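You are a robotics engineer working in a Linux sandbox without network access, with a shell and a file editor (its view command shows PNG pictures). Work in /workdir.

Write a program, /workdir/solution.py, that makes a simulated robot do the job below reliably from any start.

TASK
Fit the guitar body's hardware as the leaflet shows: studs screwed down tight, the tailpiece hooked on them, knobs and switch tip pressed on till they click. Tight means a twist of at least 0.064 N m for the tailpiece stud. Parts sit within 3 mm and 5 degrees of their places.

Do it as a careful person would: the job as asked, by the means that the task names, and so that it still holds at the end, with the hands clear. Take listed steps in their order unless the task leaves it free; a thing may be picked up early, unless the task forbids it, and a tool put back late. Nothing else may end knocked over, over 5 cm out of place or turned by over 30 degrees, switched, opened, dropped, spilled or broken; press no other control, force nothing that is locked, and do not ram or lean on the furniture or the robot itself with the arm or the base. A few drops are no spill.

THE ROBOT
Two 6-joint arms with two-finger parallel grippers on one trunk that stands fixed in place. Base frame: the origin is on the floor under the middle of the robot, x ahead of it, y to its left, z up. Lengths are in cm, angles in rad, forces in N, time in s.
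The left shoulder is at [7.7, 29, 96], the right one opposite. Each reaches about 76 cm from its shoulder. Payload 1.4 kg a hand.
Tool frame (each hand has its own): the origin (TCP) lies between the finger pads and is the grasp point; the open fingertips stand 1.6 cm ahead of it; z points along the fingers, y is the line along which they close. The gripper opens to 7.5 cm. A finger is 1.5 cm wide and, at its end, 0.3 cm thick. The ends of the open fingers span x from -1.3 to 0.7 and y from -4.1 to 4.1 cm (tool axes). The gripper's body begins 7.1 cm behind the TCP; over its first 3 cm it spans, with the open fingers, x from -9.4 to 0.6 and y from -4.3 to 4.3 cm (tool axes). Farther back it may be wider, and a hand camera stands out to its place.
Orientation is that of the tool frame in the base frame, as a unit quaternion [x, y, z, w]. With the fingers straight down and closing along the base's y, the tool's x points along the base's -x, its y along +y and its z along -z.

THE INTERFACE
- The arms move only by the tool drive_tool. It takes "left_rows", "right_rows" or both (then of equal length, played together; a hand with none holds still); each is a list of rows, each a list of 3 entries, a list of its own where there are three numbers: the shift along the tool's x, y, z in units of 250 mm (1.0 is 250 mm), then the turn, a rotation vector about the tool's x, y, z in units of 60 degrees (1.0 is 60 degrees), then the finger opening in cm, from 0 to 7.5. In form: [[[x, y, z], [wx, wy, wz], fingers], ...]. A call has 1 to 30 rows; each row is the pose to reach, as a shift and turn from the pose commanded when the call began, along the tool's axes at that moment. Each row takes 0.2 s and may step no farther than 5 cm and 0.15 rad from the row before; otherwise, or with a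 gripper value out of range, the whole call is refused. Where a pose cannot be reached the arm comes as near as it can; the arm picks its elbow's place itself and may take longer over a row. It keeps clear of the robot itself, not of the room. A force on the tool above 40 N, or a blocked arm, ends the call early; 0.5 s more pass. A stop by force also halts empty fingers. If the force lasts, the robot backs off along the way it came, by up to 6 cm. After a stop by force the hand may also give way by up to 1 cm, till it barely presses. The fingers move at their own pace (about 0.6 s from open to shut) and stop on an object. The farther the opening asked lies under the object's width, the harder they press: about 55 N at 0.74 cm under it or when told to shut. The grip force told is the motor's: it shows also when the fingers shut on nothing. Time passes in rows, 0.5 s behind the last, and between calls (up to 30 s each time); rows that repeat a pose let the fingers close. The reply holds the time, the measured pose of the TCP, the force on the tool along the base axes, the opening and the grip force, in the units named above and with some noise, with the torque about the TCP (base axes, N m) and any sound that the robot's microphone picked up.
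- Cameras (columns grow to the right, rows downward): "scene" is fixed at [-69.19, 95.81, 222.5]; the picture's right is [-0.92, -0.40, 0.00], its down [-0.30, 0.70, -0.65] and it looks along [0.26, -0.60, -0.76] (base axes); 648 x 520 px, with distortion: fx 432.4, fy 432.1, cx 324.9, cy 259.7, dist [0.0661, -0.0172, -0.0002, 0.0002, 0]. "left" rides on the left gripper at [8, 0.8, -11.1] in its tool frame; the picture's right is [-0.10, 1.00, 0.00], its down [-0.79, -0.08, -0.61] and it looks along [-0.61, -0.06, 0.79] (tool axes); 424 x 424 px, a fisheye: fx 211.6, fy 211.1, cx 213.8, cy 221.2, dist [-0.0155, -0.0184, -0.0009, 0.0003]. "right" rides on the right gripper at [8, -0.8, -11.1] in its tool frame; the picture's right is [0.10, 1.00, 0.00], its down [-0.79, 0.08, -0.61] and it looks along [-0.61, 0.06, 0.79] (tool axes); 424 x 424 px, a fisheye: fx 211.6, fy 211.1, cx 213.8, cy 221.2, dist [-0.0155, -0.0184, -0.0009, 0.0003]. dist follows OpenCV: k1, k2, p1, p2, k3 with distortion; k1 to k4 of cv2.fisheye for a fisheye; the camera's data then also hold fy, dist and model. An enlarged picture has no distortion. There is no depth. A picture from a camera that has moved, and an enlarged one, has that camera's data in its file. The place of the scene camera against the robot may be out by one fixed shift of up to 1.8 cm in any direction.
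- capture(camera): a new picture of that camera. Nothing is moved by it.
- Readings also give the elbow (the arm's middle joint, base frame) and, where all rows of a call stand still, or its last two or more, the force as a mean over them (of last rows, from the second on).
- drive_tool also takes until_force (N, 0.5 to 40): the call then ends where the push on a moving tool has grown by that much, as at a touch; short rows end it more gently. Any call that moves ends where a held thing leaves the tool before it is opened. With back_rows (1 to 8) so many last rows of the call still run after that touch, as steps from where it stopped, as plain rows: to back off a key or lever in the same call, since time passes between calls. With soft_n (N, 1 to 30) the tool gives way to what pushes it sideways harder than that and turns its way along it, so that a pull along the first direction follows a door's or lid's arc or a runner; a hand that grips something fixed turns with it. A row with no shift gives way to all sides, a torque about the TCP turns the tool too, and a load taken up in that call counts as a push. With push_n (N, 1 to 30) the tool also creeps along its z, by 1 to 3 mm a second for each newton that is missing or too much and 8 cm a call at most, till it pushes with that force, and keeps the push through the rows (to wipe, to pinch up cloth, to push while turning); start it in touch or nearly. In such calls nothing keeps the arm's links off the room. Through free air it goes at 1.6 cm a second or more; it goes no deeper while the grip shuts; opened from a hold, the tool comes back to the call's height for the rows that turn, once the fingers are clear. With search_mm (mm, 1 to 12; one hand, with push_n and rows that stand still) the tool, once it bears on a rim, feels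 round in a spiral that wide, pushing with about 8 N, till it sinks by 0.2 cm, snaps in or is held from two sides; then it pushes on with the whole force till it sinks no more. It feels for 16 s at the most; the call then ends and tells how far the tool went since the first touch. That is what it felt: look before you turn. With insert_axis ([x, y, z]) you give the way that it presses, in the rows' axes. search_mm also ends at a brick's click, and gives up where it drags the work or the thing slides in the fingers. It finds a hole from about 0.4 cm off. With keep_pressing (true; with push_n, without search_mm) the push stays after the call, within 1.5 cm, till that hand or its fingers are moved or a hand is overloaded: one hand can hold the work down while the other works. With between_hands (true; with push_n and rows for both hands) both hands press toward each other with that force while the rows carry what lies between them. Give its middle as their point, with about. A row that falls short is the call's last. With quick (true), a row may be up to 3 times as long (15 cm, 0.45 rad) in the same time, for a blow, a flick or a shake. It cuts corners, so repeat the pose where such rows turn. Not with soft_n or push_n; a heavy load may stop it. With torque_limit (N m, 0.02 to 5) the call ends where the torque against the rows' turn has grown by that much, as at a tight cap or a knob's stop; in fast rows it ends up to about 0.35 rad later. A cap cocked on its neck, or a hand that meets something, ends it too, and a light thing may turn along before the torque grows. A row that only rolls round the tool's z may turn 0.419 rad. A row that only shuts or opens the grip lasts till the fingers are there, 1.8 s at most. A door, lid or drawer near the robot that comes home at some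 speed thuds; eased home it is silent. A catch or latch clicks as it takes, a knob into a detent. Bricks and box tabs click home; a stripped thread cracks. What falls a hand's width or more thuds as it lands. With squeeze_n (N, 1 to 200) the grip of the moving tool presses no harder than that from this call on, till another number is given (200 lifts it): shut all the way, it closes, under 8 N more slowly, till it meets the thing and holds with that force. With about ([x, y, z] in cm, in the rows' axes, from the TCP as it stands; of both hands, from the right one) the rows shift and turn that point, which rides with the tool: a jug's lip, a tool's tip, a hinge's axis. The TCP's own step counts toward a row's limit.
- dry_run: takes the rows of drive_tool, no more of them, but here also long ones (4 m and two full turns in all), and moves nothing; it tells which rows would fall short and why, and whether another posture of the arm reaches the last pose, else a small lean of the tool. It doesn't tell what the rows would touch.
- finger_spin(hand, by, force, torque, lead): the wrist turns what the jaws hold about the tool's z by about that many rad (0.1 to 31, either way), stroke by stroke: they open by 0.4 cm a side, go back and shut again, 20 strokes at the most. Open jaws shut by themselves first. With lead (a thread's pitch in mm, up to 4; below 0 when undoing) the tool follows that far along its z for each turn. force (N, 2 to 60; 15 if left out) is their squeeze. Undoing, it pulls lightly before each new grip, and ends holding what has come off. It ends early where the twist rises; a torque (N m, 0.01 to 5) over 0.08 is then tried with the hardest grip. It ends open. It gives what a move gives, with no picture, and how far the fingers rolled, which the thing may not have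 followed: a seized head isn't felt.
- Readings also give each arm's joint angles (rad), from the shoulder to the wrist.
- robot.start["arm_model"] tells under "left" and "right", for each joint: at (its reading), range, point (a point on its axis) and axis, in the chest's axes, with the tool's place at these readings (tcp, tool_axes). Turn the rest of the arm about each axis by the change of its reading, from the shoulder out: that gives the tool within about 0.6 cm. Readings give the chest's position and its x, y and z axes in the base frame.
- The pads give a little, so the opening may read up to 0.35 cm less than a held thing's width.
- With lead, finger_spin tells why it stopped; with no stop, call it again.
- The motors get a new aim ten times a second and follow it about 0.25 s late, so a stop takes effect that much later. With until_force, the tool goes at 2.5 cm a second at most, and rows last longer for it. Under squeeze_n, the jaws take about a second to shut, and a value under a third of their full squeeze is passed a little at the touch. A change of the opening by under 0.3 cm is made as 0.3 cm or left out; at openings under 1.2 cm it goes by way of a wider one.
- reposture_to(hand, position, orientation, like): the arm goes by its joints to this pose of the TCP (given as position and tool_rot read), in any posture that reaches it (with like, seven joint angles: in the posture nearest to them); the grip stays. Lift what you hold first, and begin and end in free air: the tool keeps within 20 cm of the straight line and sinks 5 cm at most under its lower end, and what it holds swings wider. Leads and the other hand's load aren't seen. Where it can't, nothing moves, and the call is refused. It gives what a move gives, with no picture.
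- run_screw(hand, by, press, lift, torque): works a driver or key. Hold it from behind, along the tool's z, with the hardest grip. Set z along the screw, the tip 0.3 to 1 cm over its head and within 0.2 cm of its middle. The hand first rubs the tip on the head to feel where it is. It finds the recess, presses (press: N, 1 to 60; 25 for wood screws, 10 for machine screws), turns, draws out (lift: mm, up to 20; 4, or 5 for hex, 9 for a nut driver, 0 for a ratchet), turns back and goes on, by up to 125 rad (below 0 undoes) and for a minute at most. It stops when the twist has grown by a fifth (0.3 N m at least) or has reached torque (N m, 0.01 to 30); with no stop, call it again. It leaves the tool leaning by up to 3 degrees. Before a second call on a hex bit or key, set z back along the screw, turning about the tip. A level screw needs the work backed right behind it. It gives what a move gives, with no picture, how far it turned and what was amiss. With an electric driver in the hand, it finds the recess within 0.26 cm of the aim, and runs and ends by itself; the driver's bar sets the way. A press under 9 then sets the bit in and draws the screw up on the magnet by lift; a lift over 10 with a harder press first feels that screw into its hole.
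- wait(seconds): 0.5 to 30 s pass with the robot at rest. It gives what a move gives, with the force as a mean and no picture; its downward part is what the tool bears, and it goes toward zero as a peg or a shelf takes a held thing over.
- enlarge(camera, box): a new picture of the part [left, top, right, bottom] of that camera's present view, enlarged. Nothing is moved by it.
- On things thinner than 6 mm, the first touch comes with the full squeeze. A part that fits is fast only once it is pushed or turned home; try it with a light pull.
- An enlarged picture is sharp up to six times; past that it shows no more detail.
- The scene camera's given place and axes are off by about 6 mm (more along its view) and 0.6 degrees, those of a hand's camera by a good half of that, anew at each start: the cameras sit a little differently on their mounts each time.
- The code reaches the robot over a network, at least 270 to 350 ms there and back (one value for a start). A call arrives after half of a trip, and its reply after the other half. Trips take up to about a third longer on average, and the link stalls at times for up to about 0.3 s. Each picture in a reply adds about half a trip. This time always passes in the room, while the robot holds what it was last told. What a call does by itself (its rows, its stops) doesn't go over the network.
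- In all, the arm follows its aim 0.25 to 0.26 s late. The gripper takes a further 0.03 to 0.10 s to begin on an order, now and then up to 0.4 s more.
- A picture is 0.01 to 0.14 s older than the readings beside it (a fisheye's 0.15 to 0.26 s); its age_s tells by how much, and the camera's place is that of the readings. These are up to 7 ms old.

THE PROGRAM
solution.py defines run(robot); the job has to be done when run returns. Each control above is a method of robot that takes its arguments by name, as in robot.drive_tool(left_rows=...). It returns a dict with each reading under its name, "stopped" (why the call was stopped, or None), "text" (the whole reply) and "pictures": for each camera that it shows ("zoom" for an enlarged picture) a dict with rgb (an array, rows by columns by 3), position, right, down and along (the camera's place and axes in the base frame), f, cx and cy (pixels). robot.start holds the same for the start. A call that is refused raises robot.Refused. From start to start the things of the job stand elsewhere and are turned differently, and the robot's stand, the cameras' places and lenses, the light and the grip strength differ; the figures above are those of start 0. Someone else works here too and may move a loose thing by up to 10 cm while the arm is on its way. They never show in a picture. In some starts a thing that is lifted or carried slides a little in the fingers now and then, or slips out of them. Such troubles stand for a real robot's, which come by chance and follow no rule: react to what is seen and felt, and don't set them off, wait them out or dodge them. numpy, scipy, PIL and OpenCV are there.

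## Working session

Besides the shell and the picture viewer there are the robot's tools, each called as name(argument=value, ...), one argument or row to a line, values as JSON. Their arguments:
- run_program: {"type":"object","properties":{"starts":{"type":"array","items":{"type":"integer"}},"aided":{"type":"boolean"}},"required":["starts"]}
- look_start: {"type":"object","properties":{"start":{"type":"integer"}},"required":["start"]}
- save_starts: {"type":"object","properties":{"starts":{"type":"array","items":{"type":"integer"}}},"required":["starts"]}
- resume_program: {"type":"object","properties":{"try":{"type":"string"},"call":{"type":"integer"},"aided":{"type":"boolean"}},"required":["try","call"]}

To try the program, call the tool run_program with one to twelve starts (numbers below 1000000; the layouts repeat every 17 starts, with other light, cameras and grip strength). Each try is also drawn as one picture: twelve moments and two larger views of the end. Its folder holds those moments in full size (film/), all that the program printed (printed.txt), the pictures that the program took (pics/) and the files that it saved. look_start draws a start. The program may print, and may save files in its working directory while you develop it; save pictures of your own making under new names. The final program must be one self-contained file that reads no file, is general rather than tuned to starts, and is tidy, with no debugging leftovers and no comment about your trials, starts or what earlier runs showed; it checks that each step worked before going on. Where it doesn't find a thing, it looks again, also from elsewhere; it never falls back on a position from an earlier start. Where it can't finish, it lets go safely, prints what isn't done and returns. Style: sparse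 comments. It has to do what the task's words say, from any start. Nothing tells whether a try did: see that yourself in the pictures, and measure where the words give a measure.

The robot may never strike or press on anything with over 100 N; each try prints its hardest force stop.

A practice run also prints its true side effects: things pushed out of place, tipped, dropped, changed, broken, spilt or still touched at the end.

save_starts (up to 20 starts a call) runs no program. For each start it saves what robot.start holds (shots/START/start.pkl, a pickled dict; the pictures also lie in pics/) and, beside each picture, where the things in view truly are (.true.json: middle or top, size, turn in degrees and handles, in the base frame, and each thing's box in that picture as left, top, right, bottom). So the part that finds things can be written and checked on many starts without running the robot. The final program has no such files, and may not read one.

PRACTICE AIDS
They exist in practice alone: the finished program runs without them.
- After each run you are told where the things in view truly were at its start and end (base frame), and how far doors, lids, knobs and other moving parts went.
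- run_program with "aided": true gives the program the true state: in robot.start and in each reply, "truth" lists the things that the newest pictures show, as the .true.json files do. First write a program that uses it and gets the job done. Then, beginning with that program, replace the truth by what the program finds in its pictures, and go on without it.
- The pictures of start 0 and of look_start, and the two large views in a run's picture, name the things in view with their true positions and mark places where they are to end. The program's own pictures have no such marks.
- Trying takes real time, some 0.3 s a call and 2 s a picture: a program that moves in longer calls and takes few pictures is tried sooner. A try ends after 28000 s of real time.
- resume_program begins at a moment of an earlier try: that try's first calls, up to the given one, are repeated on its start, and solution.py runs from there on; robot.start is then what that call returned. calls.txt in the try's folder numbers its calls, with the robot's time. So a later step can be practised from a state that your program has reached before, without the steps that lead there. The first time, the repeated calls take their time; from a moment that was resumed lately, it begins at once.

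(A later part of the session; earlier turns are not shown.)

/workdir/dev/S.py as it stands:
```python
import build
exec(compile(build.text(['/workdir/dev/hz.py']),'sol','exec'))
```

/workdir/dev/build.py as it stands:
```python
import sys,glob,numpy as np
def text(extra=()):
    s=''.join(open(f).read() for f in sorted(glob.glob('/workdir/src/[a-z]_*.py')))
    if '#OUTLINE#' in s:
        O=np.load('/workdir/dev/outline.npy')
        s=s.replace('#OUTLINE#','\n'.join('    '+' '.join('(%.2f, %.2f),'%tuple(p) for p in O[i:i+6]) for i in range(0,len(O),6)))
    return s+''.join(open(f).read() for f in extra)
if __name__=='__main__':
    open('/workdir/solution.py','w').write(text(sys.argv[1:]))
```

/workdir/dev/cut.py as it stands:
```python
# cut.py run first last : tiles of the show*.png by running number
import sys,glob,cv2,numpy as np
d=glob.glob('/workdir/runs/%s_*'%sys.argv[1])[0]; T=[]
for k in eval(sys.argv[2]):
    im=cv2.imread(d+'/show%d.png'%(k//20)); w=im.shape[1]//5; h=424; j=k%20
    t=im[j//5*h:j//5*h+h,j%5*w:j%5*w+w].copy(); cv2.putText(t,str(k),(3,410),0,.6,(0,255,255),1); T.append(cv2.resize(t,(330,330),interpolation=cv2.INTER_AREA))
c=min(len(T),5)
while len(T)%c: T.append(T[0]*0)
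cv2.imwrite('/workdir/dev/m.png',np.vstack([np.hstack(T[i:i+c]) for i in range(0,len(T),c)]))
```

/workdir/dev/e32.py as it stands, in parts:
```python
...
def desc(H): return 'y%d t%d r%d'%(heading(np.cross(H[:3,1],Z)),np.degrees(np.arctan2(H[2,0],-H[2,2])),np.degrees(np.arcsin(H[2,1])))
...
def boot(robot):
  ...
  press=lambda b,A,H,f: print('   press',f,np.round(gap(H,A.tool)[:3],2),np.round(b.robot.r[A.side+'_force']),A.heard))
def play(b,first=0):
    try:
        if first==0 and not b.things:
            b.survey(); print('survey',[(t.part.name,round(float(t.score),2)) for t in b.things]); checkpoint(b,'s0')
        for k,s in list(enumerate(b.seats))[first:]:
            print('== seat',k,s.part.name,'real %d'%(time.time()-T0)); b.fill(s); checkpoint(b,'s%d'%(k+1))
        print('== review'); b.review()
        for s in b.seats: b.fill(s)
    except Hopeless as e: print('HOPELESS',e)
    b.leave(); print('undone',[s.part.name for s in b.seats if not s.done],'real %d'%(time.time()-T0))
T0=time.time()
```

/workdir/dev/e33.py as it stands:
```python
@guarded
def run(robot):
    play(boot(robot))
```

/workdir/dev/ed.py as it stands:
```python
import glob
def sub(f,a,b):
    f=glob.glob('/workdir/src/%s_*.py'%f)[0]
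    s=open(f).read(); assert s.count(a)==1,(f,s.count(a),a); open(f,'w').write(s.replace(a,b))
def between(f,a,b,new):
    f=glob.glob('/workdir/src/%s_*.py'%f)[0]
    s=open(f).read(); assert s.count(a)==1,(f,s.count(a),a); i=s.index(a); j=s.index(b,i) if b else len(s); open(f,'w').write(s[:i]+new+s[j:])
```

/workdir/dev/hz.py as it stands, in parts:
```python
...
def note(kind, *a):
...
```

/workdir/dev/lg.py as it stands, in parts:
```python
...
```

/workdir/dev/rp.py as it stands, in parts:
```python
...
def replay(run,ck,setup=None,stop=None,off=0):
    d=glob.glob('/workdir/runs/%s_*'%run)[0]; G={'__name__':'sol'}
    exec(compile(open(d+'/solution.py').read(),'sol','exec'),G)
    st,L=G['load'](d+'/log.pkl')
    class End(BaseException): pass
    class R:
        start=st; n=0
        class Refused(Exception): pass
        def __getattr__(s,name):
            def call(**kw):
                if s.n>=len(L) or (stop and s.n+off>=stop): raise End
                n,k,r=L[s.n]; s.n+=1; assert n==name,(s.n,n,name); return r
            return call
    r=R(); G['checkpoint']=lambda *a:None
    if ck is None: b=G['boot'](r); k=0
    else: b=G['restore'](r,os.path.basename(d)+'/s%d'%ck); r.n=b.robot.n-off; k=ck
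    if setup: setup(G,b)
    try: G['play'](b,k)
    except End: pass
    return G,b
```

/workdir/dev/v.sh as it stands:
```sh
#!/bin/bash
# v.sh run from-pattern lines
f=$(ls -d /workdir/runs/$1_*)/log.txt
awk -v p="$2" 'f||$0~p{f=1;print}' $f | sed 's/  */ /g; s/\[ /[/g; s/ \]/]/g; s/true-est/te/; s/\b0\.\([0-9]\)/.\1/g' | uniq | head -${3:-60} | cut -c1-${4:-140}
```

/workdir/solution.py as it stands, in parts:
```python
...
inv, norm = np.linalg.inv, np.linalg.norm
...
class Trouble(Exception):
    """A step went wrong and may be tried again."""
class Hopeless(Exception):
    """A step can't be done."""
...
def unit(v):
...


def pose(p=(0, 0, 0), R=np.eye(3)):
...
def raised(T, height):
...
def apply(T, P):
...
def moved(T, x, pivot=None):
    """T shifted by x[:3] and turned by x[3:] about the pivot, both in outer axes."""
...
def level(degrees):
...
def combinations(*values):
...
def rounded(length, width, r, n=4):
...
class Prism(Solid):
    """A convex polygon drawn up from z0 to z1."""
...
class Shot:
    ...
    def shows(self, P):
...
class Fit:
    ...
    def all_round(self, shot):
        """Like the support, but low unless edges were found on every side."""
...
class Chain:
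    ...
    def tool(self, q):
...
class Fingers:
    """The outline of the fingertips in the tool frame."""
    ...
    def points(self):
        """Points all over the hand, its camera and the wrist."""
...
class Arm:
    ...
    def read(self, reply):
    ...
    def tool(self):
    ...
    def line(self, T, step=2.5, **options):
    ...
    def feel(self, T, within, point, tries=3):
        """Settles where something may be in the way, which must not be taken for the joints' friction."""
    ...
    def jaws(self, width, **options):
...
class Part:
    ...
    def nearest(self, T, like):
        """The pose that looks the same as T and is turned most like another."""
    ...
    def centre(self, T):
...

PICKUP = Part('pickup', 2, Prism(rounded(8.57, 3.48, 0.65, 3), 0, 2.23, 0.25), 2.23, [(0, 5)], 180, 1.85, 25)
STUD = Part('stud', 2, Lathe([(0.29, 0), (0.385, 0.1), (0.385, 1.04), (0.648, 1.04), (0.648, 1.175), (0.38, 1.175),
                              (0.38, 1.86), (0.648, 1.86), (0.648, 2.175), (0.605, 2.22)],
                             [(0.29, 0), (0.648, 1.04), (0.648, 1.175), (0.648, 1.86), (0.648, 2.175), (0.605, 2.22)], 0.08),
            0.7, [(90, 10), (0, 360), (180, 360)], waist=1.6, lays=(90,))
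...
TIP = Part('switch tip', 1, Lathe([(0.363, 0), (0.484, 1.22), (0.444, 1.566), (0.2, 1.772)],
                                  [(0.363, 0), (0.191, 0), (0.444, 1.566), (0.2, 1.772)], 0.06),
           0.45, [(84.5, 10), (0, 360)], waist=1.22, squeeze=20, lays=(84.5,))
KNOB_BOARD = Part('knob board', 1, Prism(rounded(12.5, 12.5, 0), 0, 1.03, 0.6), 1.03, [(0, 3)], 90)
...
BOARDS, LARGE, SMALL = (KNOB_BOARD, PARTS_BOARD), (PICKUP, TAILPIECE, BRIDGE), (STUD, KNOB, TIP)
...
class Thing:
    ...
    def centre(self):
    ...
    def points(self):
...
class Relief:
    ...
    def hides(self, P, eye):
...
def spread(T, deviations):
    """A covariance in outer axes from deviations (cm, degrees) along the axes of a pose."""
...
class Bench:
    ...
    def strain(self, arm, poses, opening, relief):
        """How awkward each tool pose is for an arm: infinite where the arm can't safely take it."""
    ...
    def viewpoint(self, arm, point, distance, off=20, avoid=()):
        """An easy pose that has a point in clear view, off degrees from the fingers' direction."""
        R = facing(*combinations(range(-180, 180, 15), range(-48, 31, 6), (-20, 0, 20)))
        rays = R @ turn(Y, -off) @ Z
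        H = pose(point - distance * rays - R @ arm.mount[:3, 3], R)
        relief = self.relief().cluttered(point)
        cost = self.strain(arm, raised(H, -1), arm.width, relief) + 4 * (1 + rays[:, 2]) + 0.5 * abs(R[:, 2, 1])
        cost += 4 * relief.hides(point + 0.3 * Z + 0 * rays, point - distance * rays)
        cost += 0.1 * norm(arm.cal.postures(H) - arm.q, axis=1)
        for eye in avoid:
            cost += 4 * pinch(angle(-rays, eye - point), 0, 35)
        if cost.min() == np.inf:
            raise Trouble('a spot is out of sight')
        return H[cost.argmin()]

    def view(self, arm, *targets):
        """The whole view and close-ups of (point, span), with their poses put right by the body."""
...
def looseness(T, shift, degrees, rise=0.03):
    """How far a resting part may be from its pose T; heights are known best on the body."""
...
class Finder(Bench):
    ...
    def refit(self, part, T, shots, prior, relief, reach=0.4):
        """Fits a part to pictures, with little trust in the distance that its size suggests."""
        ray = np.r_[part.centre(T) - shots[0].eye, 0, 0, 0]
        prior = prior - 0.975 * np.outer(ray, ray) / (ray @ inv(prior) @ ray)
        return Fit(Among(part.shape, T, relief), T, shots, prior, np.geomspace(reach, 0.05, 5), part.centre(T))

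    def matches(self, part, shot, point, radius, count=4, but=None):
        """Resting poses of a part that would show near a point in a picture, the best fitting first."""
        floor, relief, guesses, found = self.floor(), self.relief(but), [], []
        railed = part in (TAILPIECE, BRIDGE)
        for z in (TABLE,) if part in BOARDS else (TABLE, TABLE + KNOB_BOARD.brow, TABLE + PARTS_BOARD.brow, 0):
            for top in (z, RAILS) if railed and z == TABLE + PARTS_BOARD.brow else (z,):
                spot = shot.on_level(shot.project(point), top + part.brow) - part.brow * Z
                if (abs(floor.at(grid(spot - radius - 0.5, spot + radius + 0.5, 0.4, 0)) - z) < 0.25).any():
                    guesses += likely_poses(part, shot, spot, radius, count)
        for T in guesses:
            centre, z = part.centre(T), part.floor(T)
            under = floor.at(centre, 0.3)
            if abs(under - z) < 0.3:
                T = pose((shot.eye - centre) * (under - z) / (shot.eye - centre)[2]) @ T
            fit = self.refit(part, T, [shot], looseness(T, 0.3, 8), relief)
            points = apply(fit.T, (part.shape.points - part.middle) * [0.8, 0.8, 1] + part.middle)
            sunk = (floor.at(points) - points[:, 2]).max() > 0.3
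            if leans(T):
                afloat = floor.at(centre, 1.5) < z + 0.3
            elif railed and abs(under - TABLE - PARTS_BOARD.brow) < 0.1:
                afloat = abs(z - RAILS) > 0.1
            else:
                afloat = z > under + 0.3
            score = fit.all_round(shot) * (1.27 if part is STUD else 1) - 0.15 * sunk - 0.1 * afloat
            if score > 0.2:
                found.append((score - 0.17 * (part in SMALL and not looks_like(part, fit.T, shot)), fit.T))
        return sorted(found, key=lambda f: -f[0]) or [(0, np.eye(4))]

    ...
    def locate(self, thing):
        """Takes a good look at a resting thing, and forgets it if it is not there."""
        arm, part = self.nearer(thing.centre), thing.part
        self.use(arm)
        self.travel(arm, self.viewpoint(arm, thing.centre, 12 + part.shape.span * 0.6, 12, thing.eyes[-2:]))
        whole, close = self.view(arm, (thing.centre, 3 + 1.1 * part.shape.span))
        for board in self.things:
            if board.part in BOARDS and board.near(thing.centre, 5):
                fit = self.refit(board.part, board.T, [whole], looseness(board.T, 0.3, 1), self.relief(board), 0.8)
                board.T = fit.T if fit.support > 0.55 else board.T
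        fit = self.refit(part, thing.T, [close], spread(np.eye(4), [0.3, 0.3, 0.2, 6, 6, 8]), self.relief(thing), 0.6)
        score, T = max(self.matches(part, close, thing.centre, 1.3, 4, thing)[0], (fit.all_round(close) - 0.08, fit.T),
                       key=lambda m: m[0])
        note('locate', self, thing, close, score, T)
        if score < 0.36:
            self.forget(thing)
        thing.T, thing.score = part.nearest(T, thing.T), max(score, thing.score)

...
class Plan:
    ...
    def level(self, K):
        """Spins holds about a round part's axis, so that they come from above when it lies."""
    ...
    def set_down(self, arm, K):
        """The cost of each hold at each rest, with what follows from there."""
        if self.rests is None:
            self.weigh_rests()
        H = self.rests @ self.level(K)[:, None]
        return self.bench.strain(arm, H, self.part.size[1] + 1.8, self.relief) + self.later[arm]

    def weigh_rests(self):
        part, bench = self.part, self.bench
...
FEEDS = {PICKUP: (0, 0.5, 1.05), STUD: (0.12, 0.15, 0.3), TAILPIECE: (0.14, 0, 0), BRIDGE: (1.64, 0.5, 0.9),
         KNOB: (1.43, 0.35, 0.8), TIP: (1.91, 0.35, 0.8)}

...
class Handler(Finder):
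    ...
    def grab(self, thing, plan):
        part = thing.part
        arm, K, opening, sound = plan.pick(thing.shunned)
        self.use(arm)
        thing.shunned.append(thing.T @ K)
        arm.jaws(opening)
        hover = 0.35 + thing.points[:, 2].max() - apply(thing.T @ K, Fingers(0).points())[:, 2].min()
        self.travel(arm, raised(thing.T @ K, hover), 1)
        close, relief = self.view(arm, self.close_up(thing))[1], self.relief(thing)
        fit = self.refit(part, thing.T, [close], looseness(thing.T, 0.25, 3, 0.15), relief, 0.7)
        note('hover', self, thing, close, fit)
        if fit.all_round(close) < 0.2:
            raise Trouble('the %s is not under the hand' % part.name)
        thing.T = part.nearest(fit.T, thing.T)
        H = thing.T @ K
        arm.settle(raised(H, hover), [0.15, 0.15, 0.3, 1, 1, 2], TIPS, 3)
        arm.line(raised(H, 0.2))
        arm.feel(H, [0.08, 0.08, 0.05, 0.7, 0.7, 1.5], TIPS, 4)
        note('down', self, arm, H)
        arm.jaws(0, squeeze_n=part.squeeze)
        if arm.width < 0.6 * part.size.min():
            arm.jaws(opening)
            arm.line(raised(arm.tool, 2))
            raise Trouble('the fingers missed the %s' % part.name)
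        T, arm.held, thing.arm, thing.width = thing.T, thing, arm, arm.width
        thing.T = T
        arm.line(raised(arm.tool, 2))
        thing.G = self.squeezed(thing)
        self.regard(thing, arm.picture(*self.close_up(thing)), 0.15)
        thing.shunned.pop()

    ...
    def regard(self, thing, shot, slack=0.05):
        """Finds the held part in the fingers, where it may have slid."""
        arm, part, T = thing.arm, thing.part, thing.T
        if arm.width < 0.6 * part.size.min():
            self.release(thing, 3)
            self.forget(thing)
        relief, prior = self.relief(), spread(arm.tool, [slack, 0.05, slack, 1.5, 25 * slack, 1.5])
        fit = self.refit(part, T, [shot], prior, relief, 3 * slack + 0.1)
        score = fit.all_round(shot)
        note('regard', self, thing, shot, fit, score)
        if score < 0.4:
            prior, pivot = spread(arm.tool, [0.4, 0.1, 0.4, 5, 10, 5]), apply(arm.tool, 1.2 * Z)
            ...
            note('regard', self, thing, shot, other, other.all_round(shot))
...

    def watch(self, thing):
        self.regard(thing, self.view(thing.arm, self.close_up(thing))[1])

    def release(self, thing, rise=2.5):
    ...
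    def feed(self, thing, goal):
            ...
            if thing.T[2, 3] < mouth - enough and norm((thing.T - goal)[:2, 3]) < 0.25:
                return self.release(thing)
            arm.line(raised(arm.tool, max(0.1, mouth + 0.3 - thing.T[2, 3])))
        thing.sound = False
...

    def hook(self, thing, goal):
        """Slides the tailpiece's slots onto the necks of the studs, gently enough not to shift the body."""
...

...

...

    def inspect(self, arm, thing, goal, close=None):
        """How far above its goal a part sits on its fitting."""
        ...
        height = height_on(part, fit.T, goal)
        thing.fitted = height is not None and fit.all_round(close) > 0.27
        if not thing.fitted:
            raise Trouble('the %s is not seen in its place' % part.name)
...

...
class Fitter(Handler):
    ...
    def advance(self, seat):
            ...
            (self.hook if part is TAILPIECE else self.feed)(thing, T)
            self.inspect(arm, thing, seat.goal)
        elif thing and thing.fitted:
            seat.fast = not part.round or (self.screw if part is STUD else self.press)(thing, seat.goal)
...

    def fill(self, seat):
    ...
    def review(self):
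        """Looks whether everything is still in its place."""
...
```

```bash
cd /workdir/dev && python3 - <<'EOF'
from ed import *
sub('h',"Prism(rounded(8.57, 3.48, 0.65, 3)","Prism(rounded(8.64, 3.53, 0.65, 3)")
sub('h',"[(84.5, 10), (0, 360)]","[(84.5, 10), (96.5, 10), (0, 360)]")
sub('k','''        """Fits a part to pictures, with little trust in the distance that its size suggests."""
        ray = np.r_[part.centre(T) - shots[0].eye, 0, 0, 0]
        prior = prior - 0.975 * np.outer(ray, ray) / (ray @ inv(prior) @ ray)
''','''        """Fits a part to pictures, with little trust in the distance that a small one's size suggests."""
        ray = np.r_[part.centre(T) - shots[0].eye, 0, 0, 0]
        prior = prior - (0.8 if part in LARGE else 0.975) * np.outer(ray, ray) / (ray @ inv(prior) @ ray)
''')
sub('k',"""            score = fit.all_round(shot) * (1.27 if part is STUD else 1) - 0.15 * sunk - 0.1 * afloat
""","""            taken = any(norm(part.centre(fit.T)[:2] - at) < 0.5 for at, _ in self.body.fittings)
            score = fit.all_round(shot) * (1.27 if part is STUD else 1) - 0.15 * sunk - 0.1 * afloat - 0.3 * taken
""")
sub('k',"""        score, T = max(self.matches(part, close, thing.centre, 1.3, 4, thing)[0], (fit.all_round(close) - 0.08, fit.T),
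                       key=lambda m: m[0])""","""        stayed = fit.all_round(close) - (0.2 if part is TIP else 0.08), fit.T
        score, T = max(self.matches(part, close, thing.centre, 1.8, 4, thing)[0], stayed, key=lambda m: m[0])""")
sub('j',"cost += 4 * relief.hides(point + 0.3 * Z + 0 * rays, point - distance * rays)","cost += sum(4 * relief.hides(point + up * Z + 0 * rays, point - distance * rays) for up in (0.1, 0.5))")
sub('l',"""        H = self.rests @ self.level(K)[:, None]
        return self.bench.strain(arm, H, self.part.size[1] + 1.8, self.relief) + self.later[arm]
""","""        H = self.rests @ self.level(K)[:, None]
        drop = np.maximum(0.08 - (H[..., 2, :3] @ Fingers(2).points().T).min(-1) - H[..., 2, 3], 0)
        return self.bench.strain(arm, raised(H, drop), self.part.size[1] + 1.8, self.relief) + self.later[arm] + 3 * drop
""")
between('m',"        fit = self.refit(part, thing.T, [close], looseness","        H = thing.T @ K\n",'''        if (close.shows(thing.points) & ~relief.hides(thing.points + 0.1 * Z, close.eye)).mean() > 0.7:
            fit = self.refit(part, thing.T, [close], looseness(thing.T, 0.25, 3, 0.15), relief, 0.7)
            note('hover', self, thing, close, fit)
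            if fit.all_round(close) < 0.25:
                raise Trouble('the %s is not under the hand' % part.name)
            thing.T = part.nearest(fit.T, thing.T)
''')
sub('m',"""        T, arm.held, thing.arm, thing.width = thing.T, thing, arm, arm.width
""","""        T, arm.held, thing.arm, thing.width, thing.sound = thing.T, thing, arm, arm.width, sound
""")
between('m',"        relief, prior = self.relief(), spread(arm.tool, [slack","    def watch(",'''        aslant = max(norm(np.cross(T[:3, 2], unit(thing.centre - shot.eye))), 0.15) if part.round else 1
        relief, prior = self.relief(), spread(arm.tool, [slack, 0.05, slack, 1.5 * aslant, 25 * slack * aslant, 1.5 * aslant])
        fit = self.refit(part, T, [shot], prior, relief, 3 * slack + 0.1)
        score = fit.all_round(shot)
        note('regard', self, thing, shot, fit, score)
        if score < 0.4:
            prior, pivot = spread(arm.tool, [0.4, 0.1, 0.4, 5, 10, 5]), apply(arm.tool, 1.2 * Z)
            starts = [moved(T, np.r_[arm.tool[:3, :3] @ [x, 0, z], arm.tool[:3, 1] * a], pivot) for x, z, a in
                      zip(*combinations((-0.5, 0, 0.5), (-0.4, 0, 0.4), (-0.5, -0.25, 0, 0.25, 0.5)))]
            other = max((self.refit(part, U, [shot], prior, relief) for U in starts), key=lambda f: f.all_round(shot))
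            note('regard', self, thing, shot, other, other.all_round(shot))
            if other.all_round(shot) > max(score + 0.1, 0.45):
                fit, score = other, other.all_round(shot)
        if score > 0.32:
            thing.T = part.nearest(fit.T, T)
        thing.sound &= score > 0.32 and abs(thing.G[1, 2]) < 0.12 and (part.round or abs(thing.G[1, 0]) < 0.12)

''')
sub('m',"""                return self.release(thing)
            arm.line(raised(arm.tool, max(0.1""","""                if part is TIP:
                    self.straighten(thing, goal, fine)
                return self.release(thing)
            arm.line(raised(arm.tool, max(0.1""")
sub('m','''    def hook(self, thing, goal):''','''    def straighten(self, thing, goal, fine):
        """Centres the hand over the fitting and slackens the grip: a light part let go cocked springs off."""
        arm, waist = thing.arm, thing.part.waist * Z
        for k in range(3):
            off = (goal[:3, 3] - apply(thing.T, waist)) * [1, 1, 0]
            note('straighten', off, thing)
            if k and norm(off) < 0.06:
                break
            arm.feel(pose(off + 0.05 * (not k) * Z) @ arm.tool, fine * [1, 1, 0.6, 2, 2, 1], apply(thing.G, waist), 5)
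            self.watch(thing)
        arm.jaws(0, squeeze_n=2)

    def hook(self, thing, goal):''')
sub('m',"TIP: (1.91, 0.35, 0.8)}","TIP: (1.91, 0.35, 0.56)}")
sub('m',"fit.all_round(close) > 0.27\n","fit.all_round(close) > (0.5 if part is TIP else 0.33)\n")
sub('n',"""            self.inspect(arm, thing, seat.goal)
        elif""","""            thing.fitted = True
            if not part.round:
                self.inspect(arm, thing, seat.goal)
        elif""")
s=open('e32.py').read()
s=s.replace("def play(b,first=0):","NOTES['straighten']=lambda off,th: print('   straighten',np.round(off,2),'z %.2f'%th.T[2,3])\ndef play(b,first=0,only=None):")
s=s.replace("            print('== seat'","            if only and k not in only: continue\n            print('== seat'")
s=s.replace("""        print('== review'); b.review()
        for s in b.seats: b.fill(s)
""","""        if not only:
            print('== review'); b.review()
            for s in b.seats: b.fill(s)
""").replace("for s in b.seats if not s.done]","for k,s in enumerate(b.seats) if not s.done and (not only or k in only)]")
s+='''_fill=Fitter.recover
def _recover(b,th):
    b.troubles=getattr(b,'troubles',0)+1
    if b.troubles>LIMIT: raise Hopeless('too many troubles')
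    _fill(b,th)
Fitter.recover=_recover; LIMIT=9
'''
open('e32.py','w').write(s)
open('e33.py','w').write('''Handler.screw=lambda b,th,goal: b.view(b.busy) and b.inspect(b.busy,th,goal) is not None
@guarded
def run(robot):
    play(boot(robot),0,(2,3,9))
''')
EOF
cd .. && python3 dev/build.py dev/hz.py dev/e32.py dev/e33.py && python3 -c "exec(open('solution.py').read())"
```

```text
(no output)
```

run_program(
  starts=[0,1,11],
  aided=true,
)

```text
start 0: the program ran to its end; ended at 789 s after 423 calls; force stops 0; side effects: none; picture: runs/040_start0/film.png
truly, at the start (base frame, cm): soapbar pickup middle [58.9, -27.5, 75.1], turned -95.0 degrees; soapbar pickup middle [61.4, -33.4, 75.1], turned 89.0 degrees; tailpiece middle [58.6, 30.5, 77.0], turned -89.0 degrees; bridge middle [58.6, 35.8, 76.9], turned -89.0 degrees; tailpiece stud middle [34.5, 29.4, 74.6], turned 113.0 degrees; control knob middle [45.4, -26.2, 75.8], turned 41.0 degrees; control knob middle [39.5, -32.6, 75.8], turned -110.0 degrees; guitar body middle [49.5, 3.0, 77.3], turned -90.0 degrees; bass ukulele neck middle [39.0, -64.5, 75.4], turned -90.0 degrees; knob board middle [39.4, -26.4, 74.8], turned -99.0 degrees; parts board middle [52.1, 33.2, 75.1], turned -89.0 degrees
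truly, at the end (base frame, cm): soapbar pickup middle [58.9, -27.5, 75.1], turned -95.0 degrees; soapbar pickup middle [61.4, -33.4, 75.1], turned 89.0 degrees; tailpiece middle [58.6, 30.5, 77.0], turned -89.0 degrees; bridge middle [58.6, 35.8, 76.9], turned -89.0 degrees; tailpiece stud middle [45.4, 11.8, 79.3], turned -37.0 degrees; tailpiece stud middle [53.6, 11.8, 79.3], turned -146.0 degrees; control knob middle [45.4, -26.2, 75.8], turned 41.0 degrees; control knob middle [74.2, -24.2, 74.8], turned -144.0 degrees; control knob middle [39.5, -32.6, 75.8], turned -110.0 degrees; switch tip middle [40.5, -9.5, 80.1], turned 122.0 degrees; purple power lead middle [38.7, 57.5, 74.3]; bass ukulele neck middle [39.0, -64.5, 75.4], turned -90.0 degrees; purple power plug middle [48.5, 53.5, 74.6], turned -90.0 degrees; purple power plug middle [48.5, 61.5, 74.6], turned -90.0 degrees; knob board middle [39.4, -26.4, 74.8], turned -99.0 degrees; orange patch plug middle [48.6, 68.5, 74.7], turned -90.0 degrees
Trying again: the stud is gone
Trying again: the left arm was held up (stopped in row 5 (left hand): the held thing left the tool; the comman
undone [] real 669

start 1: the program ran to its end; ended at 223 s after 120 calls; force stops 0; side effects: none; picture: runs/040_start1/film.png
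truly, at the start (base frame, cm): soapbar pickup middle [63.1, -24.6, 75.1], turned 21.0 degrees; soapbar pickup middle [50.7, -27.2, 75.1], turned 137.0 degrees; tailpiece middle [41.5, 24.1, 77.0], turned -90.0 degrees; bridge middle [41.5, 29.5, 76.9], turned -90.0 degrees; tailpiece stud middle [26.8, 34.4, 74.6], turned -17.0 degrees; tailpiece stud middle [54.8, 18.3, 74.6], turned 78.0 degrees; control knob middle [20.1, -29.7, 75.8], turned -39.0 degrees; control knob middle [30.0, -36.2, 75.4], turned 64.0 degrees; control knob middle [41.1, -28.6, 74.8], turned -173.0 degrees; switch tip middle [40.4, -22.8, 74.4], turned 96.0 degrees; knob board middle [23.4, -29.4, 74.8], turned -89.0 degrees; guitar body middle [34.5, -2.0, 77.3], turned -90.0 degrees; parts board middle [35.0, 27.0, 75.1], turned -90.0 degrees; leaflet middle [69.3, 4.1, 87.3], turned -94.0 degrees
truly, at the end (base frame, cm): soapbar pickup middle [63.1, -24.6, 75.1], turned 21.0 degrees; soapbar pickup middle [50.7, -27.2, 75.1], turned 137.0 degrees; tailpiece middle [41.5, 24.1, 77.0], turned -90.0 degrees; bridge middle [41.5, 29.5, 76.9], turned -90.0 degrees; tailpiece stud middle [27.7, 34.5, 74.6], turned 77.0 degrees; control knob middle [20.1, -29.7, 75.8], turned -39.0 degrees; control knob middle [30.0, -36.2, 75.4], turned 64.0 degrees; control knob middle [41.1, -28.6, 74.8], turned -173.0 degrees; purple power lead middle [23.7, 52.5, 74.3]; purple power plug middle [33.5, 48.5, 74.6], turned -90.0 degrees; purple power plug middle [33.5, 56.5, 74.6], turned -90.0 degrees; orange patch plug middle [33.6, 63.5, 74.7], turned -90.0 degrees; bass ukulele neck middle [24.0, -69.5, 75.4], turned -90.0 degrees; knob board middle [23.4, -29.4, 74.8], turned -89.0 degrees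; parts board middle [35.0, 27.0, 75.1], turned -90.0 degrees; pedalboard middle [46.9, 75.0, 78.1], turned -90.0 degrees
Trying again: the stud is not under the hand
Trying again: there is no way to put the stud down
Trying again: there is no way to put the stud down
Trying again: there is no way to put the stud down
Trying again: there is no way to put the stud down
Trying again: there is no way to put the stud down
Trying again: there is no way to put the stud down
Trying again: there is no way to put the stud down
Trying again: there is no way to put the stud down
Trying again: there is no way to put the stud down
HOPELESS too many troubles
undone ['stud', 'stud', 'switch tip'] real 212

start 11: the program ran to its end; ended at 255 s after 139 calls; force stops 0; side effects: none; picture: runs/040_start11/film.png
truly, at the start (base frame, cm): soapbar pickup middle [55.5, -17.7, 75.1], turned 6.0 degrees; soapbar pickup middle [37.7, -24.2, 75.1], turned -178.0 degrees; tailpiece middle [41.5, 34.1, 77.0], turned -90.0 degrees; bridge middle [41.5, 39.5, 76.9], turned -90.0 degrees; tailpiece stud middle [50.7, 34.8, 74.6], turned 44.0 degrees; tailpiece stud middle [17.8, 31.2, 74.6], turned 106.0 degrees; control knob middle [24.4, -14.3, 75.8], turned -116.0 degrees; control knob middle [49.8, -16.0, 74.8], turned -32.0 degrees; control knob middle [45.1, -27.1, 74.8], turned -1.0 degrees; switch tip middle [24.5, -28.7, 74.4], turned -142.0 degrees; bass ukulele neck middle [24.0, -59.5, 75.4], turned -90.0 degrees; guitar body middle [34.5, 8.0, 77.3], turned -90.0 degrees; knob board middle [26.4, -19.2, 74.8], turned -91.0 degrees; parts board middle [35.0, 37.0, 75.1], turned -90.0 degrees
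truly, at the end (base frame, cm): soapbar pickup middle [55.5, -17.7, 75.1], turned 6.0 degrees; soapbar pickup middle [37.7, -24.2, 75.1], turned -178.0 degrees; tailpiece middle [41.5, 34.1, 77.0], turned -90.0 degrees; bridge middle [41.5, 39.5, 76.9], turned -90.0 degrees; tailpiece stud middle [38.6, 16.8, 79.3], turned -107.0 degrees; tailpiece stud middle [17.8, 31.2, 74.6], turned 106.0 degrees; control knob middle [24.4, -14.3, 75.8], turned -116.0 degrees; control knob middle [49.8, -16.0, 74.8], turned -32.0 degrees; control knob middle [45.1, -27.1, 74.8], turned -1.0 degrees; switch tip middle [24.5, -28.7, 74.4], turned -142.0 degrees; bass ukulele neck middle [24.0, -59.5, 75.4], turned -90.0 degrees; purple power plug middle [33.5, 58.5, 74.6], turned -90.0 degrees; purple power lead middle [23.7, 62.5, 74.3]; parts board middle [35.0, 37.0, 75.1], turned -90.0 degrees; purple power plug middle [33.5, 66.5, 74.6], turned -90.0 degrees; orange patch plug middle [33.6, 73.5, 74.7], turned -90.0 degrees
Trying again: a spot is out of sight
Trying again: a spot is out of sight
Trying again: a spot is out of sight
Trying again: a spot is out of sight
Trying again: a spot is out of sight
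Trying again: a spot is out of sight
Trying again: a spot is out of sight
Trying again: a spot is out of sight
Trying again: a spot is out of sight
Trying again: a spot is out of sight
HOPELESS too many troubles
undone ['stud', 'switch tip'] real 236
```

```bash
cd /workdir; sed -i 's/\/workdir\/runs\/\$1_\*/\/workdir\/runs\/$1*/' dev/v.sh; sed -i "s/runs\/%s_\*'/runs\/%s*'/" dev/cut.py dev/rp.py dev/lg.py; dev/v.sh 040_start0 "== seat 2" 200 | grep -v "^ feed\|^ lead\|^ sight\|^ press\|^checkp"; echo; dev/v.sh 040_start1/ "== seat 2" 18
```

```text
== seat 2 stud real 181
 locate stud .00 [0. 0. 1.11] ax h0 t0.0 te [-2.1 21.15 -4.91] y54 t90 #100
Trying again: the stud is gone
 locate stud .83 [-2.08 21.28 -3.79] ax h-35 t90.1 te [-.02 -.13 -.01] y54 t90 #104
 pick l 9.0 y-95 t-39 r0 o4.3 
 hover .39 [-.02 .04 0. .19 .26 -.82]
 down [-.02 .01 .02 .06 -.08 .11]
 regard .28 w2.21 [.11 .02 .03 .79 .26 2.99] te [.01 .15 .15] y61 t89 #120
 regard .47 w2.21 [.44 .02 -.38 -4.27 33.06 10.25] te [-.01 -.26 -.08] y61 t89 #120
 regard .43 w2.21 [.01 -0. .01 -.08 -0. -.14] te [.14 -.16 -.16] y15 t109 #124
 locate stud .77 [-6.91 6.8 .64] ax h65 t90.3 te [.01 -.05 .06] y-25 t90 #133
 pick l 1.6 y-114 t-51 r0 o3.1 s
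 hover .77 [-0. -.02 .04 .35 -.16 .21]
 down [-.03 .06 -.03 .29 -.04 .59]
 #147 stopped in row 5 (left hand): the held thing left the tool; the commanded pose is now the measured one
Trying again: the left arm was held up (stopped in row 5 (left hand): the held thing left the tool; the commanded pose is now the measured o
 locate stud .83 [-5.11 7.27 .64] ax h18 t91.3 te [.01 -.12 .06] y-71 t90 #163
 pick l 4.7 y18 t-9 r0 o3.1 s
 hover .72 [-0. .01 .04 .27 -.82 .19]
 down [-.05 0. -.05 -.26 .1 .61]
 regard .74 w1.22 [.01 -.03 -.01 -.12 -.43 -.65] te [-.07 0. -.07] y-69 t89 #176
 regard .72 w1.22 [0. .01 0. .04 -.02 .23] te [.05 -.05 .01] y151 t89 #179
 locate stud .76 [-3.44 14.12 .63] ax h-118 t90.8 te [.04 -.07 .07] y151 t90 #187
 pick l 1.7 y61 t-48 r0 o3.1 s
 hover .75 [.03 .03 .05 -.52 .3 -.97]
 down [-.04 -.04 -.03 -.41 .23 -.29]
 regard .60 w1.18 [-.04 .03 -.01 .04 .16 .03] te [-.01 -.17 -0.] y150 t90 #203
 regard .76 w1.18 [-.02 -.03 -.01 -0. .05 -0.] te [.03 -.13 -.05] y-146 t0 #206
 regard .75 w1.18 [.01 -.01 0. .04 .03 .04] te [0. -.09 -.08] y-145 t0 #213
 regard .50 w1.18 [0. -.02 0. -.02 .07 -.02] te [-.03 -.08 -.1] y-146 t0 #228
 inspect .87 [.01 .03 .87 .09 -.45 .01] te [-.01 -.11 -.16] y-146 t0 #233 t441
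== seat 3 stud real 373
 locate stud .82 [-15.24 31.89 -3.73] ax h-67 t90.7 te [-.06 -.04 .03] y23 t90 #264
 pick l 5.5 y112 t-5 r0 o3.1 s
 hover .66 [-.11 .18 .03 -.79 -.34 -.18]
 down [.1 .06 .04 -.02 -.06 .05]
 regard .73 w1.18 [0. .02 .02 -.03 .16 -.48] te [.12 -.18 -.03] y23 t90 #279
 regard .67 w1.18 [-0. -.01 -0. .02 -.15 .26] te [.02 -.11 -.11] y-130 t90 #283
 locate stud .73 [-6.99 6.96 .64] ax h139 t89.9 te [-.01 -.11 -.04] y-130 t90 #292
 pick l 1.4 y-40 t-51 r0 o3.1 s
 hover .79 [.01 -.01 .03 .23 .27 -.4]
 down [-.18 .06 -.15 .14 .56 -.12]
 regard .67 w1.18 [-0. .01 0. -.08 -.09 -.07] te [.16 -.02 .05] y-131 t91 #306
 regard .50 w1.18 [.02 .03 .02 -.06 .05 -.05] te [.07 -.1 -.09] y-37 t1 #310
 regard .48 w1.18 [0. 0. 0. -.05 .08 -.04] te [-.02 -.12 -.09] y-37 t1 #317
 regard .50 w1.18 [-0. .01 -0. -.1 -.07 -.08] te [.07 -.1 -.13] y-37 t0 #333
 inspect .86 [.01 .04 .87 -.05 -.15 0.] te [.01 -.12 -.16] y-37 t0 #338 t637
== seat 9 switch tip real 527
 locate switch tip .90 [-8.82 -29.59 -2.85] ax h-42 t85.4 te [.02 .04 -.15] y64 t85 #342
 pick r 3.0 y-42 t29 r0 o2.7 s
 hover .85 [-.07 .03 -.01 .06 .06 .13]
 down [.09 -.05 -.03 -.08 -.15 -.01]
 regard .60 w0.83 [-.01 -.06 0. 1.36 .47 -2.02] te [.02 -.03 -.03] y71 t85 #356
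 regard .61 w0.83 [-.01 .01 .01 -.09 -1.24 -.01] te [-.06 .04 -.08] y123 t0 #359
 regard .60 w0.83 [-.01 0. .01 -.12 -.43 .13] te [-.08 .03 -0.] y123 t1 #366
 regard .61 w0.83 [-.01 .01 .01 -.17 -.59 .19] te [-.05 .07 -.08] y123 t1 #384
 straighten [-.06 .09 -0.] z 1.40
 regard .60 w0.83 [-0. 0. 0. -.08 -.2 .1] te [-.05 .08 -.09] y123 t1 #391
 straighten [-.06 .09 -0.] z 1.40
 regard .60 w0.83 [-0. -0. 0. -.03 -.21 .03] te [-.04 .07 -.01] y123 t2 #398
 straighten [-.05 .08 -0.] z 1.42
 regard .60 w0.83 [-0. 0. 0. -.08 -.08 .11] te [-.11 .07 -.04] y122 t3 #405
 inspect .73 [-.01 .02 .62 1.6 -1.85 0.] te [-.04 -.01 .03] y122 t3 #412 t765
 #418 heard: snap
 inspect .80 [-.04 .01 .08 .59 -.77 0.] te [.07 -.02 -.03] y122 t0 #422 t781
undone [] real 669

== seat 2 stud real 132
 sight l .45 n=131 [-.08 .06 -.04 -.1 -.14 .03]
 locate stud .84 [-7.66 36.46 -3.7] ax h162 t89.8 te [-.04 -.11 -.1] y-17 t90 #73
 pick l 9.4 y87 t-15 r0 o4.3 
 sight l .00 n=0 [0. 0. 0. 0. 0. 0.]
 hover .17 [-.09 -.04 -.03 -.18 -.75 4.89]
Trying again: the stud is not under the hand
 locate stud .86 [-7.75 36.56 -3.75] ax h162 t90.0 te [.05 -.21 -.05] y-17 t90 #81
 pick l 11.2 y72 t-14 r0 o4.0 
 sight l .00 n=0 [0. 0. 0. 0. 0. 0.]
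 hover .50 [-.01 .04 .01 -.17 -.49 -1.]
 down [.02 -.03 .03 -.07 .14 -.08]
 regard .13 w1.08 [-.24 -.03 -.13 .74 4.16 -.05] te [.59 -.33 -.54] y80 t92 #92
 regard .30 w1.08 [.58 -.06 .66 -.06 -29.52 -.03] te [.57 -.31 .15] y80 t92 #92
Trying again: there is no way to put the stud down
 sight l .00 n=0 [0. 0. 0. 0. 0. 0.]
 regard .15 w1.08 [-.01 -.1 -.01 -.72 .32 .01] te [.58 -.21 -.37] y80 t92 #95
 regard .32 w1.08 [.65 -.08 .64 -1.22 -31.16 -.33] te [.57 -.27 .12] y80 t92 #95awk: cmd. line:1: warning: command line argument `/workdir/runs/040_start1/film' is a directory: skipped
awk: cmd. line:1: warning: command line argument `/workdir/runs/040_start1/pics' is a directory: skipped
```

```bash
cd /workdir/dev; sed -i 's#f=$(ls -d /workdir/runs/$1\*)/log.txt#f=$(ls -d /workdir/runs/$1* | head -1)/log.txt#' v.sh; sed -i "s/d=glob.glob(\(.*\))\[0\]/d=sorted(glob.glob(\1))[0]/" cut.py rp.py lg.py; cat > t2.py <<'EOF'
from rp import *
import io,contextlib
with contextlib.redirect_stdout(io.StringIO()):
    G,b=replay('040_start1',0,lambda G,b:setattr(b,'seats',b.seats[2:]),93)
globals().update({k:v for k,v in G.items() if not k.startswith('__')})
s=b.seats[0]; th=s.thing; P=s.plan; K=inv(th.G)[None]
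print(np.round(th.G,2)); print(np.round(P.level(K)[0],2))
H=P.rests@P.level(K)[:,None]
print(np.isfinite(P.later[th.arm]).sum(), desc(H[0,0]), H[0,0][:3,3], desc(th.arm.tool))
print(np.isfinite(b.strain(th.arm,raised(H,1),3,P.relief)).sum())
EOF
python3 t2.py
```

```text
[[-0.52 -0.86  0.02  1.08]
 [ 0.86 -0.52  0.   -0.  ]
 [ 0.01  0.01  1.   -0.29]
 [ 0.    0.    0.    1.  ]]
[[-1.    0.    0.02  1.09]
 [ 0.   -1.    0.   -0.  ]
 [ 0.02  0.    1.    0.28]
 [ 0.    0.    0.    1.  ]]
360 y99 t89 r0 [10.355 11.32  -0.45 ] y71 t-15 r-1
0
```

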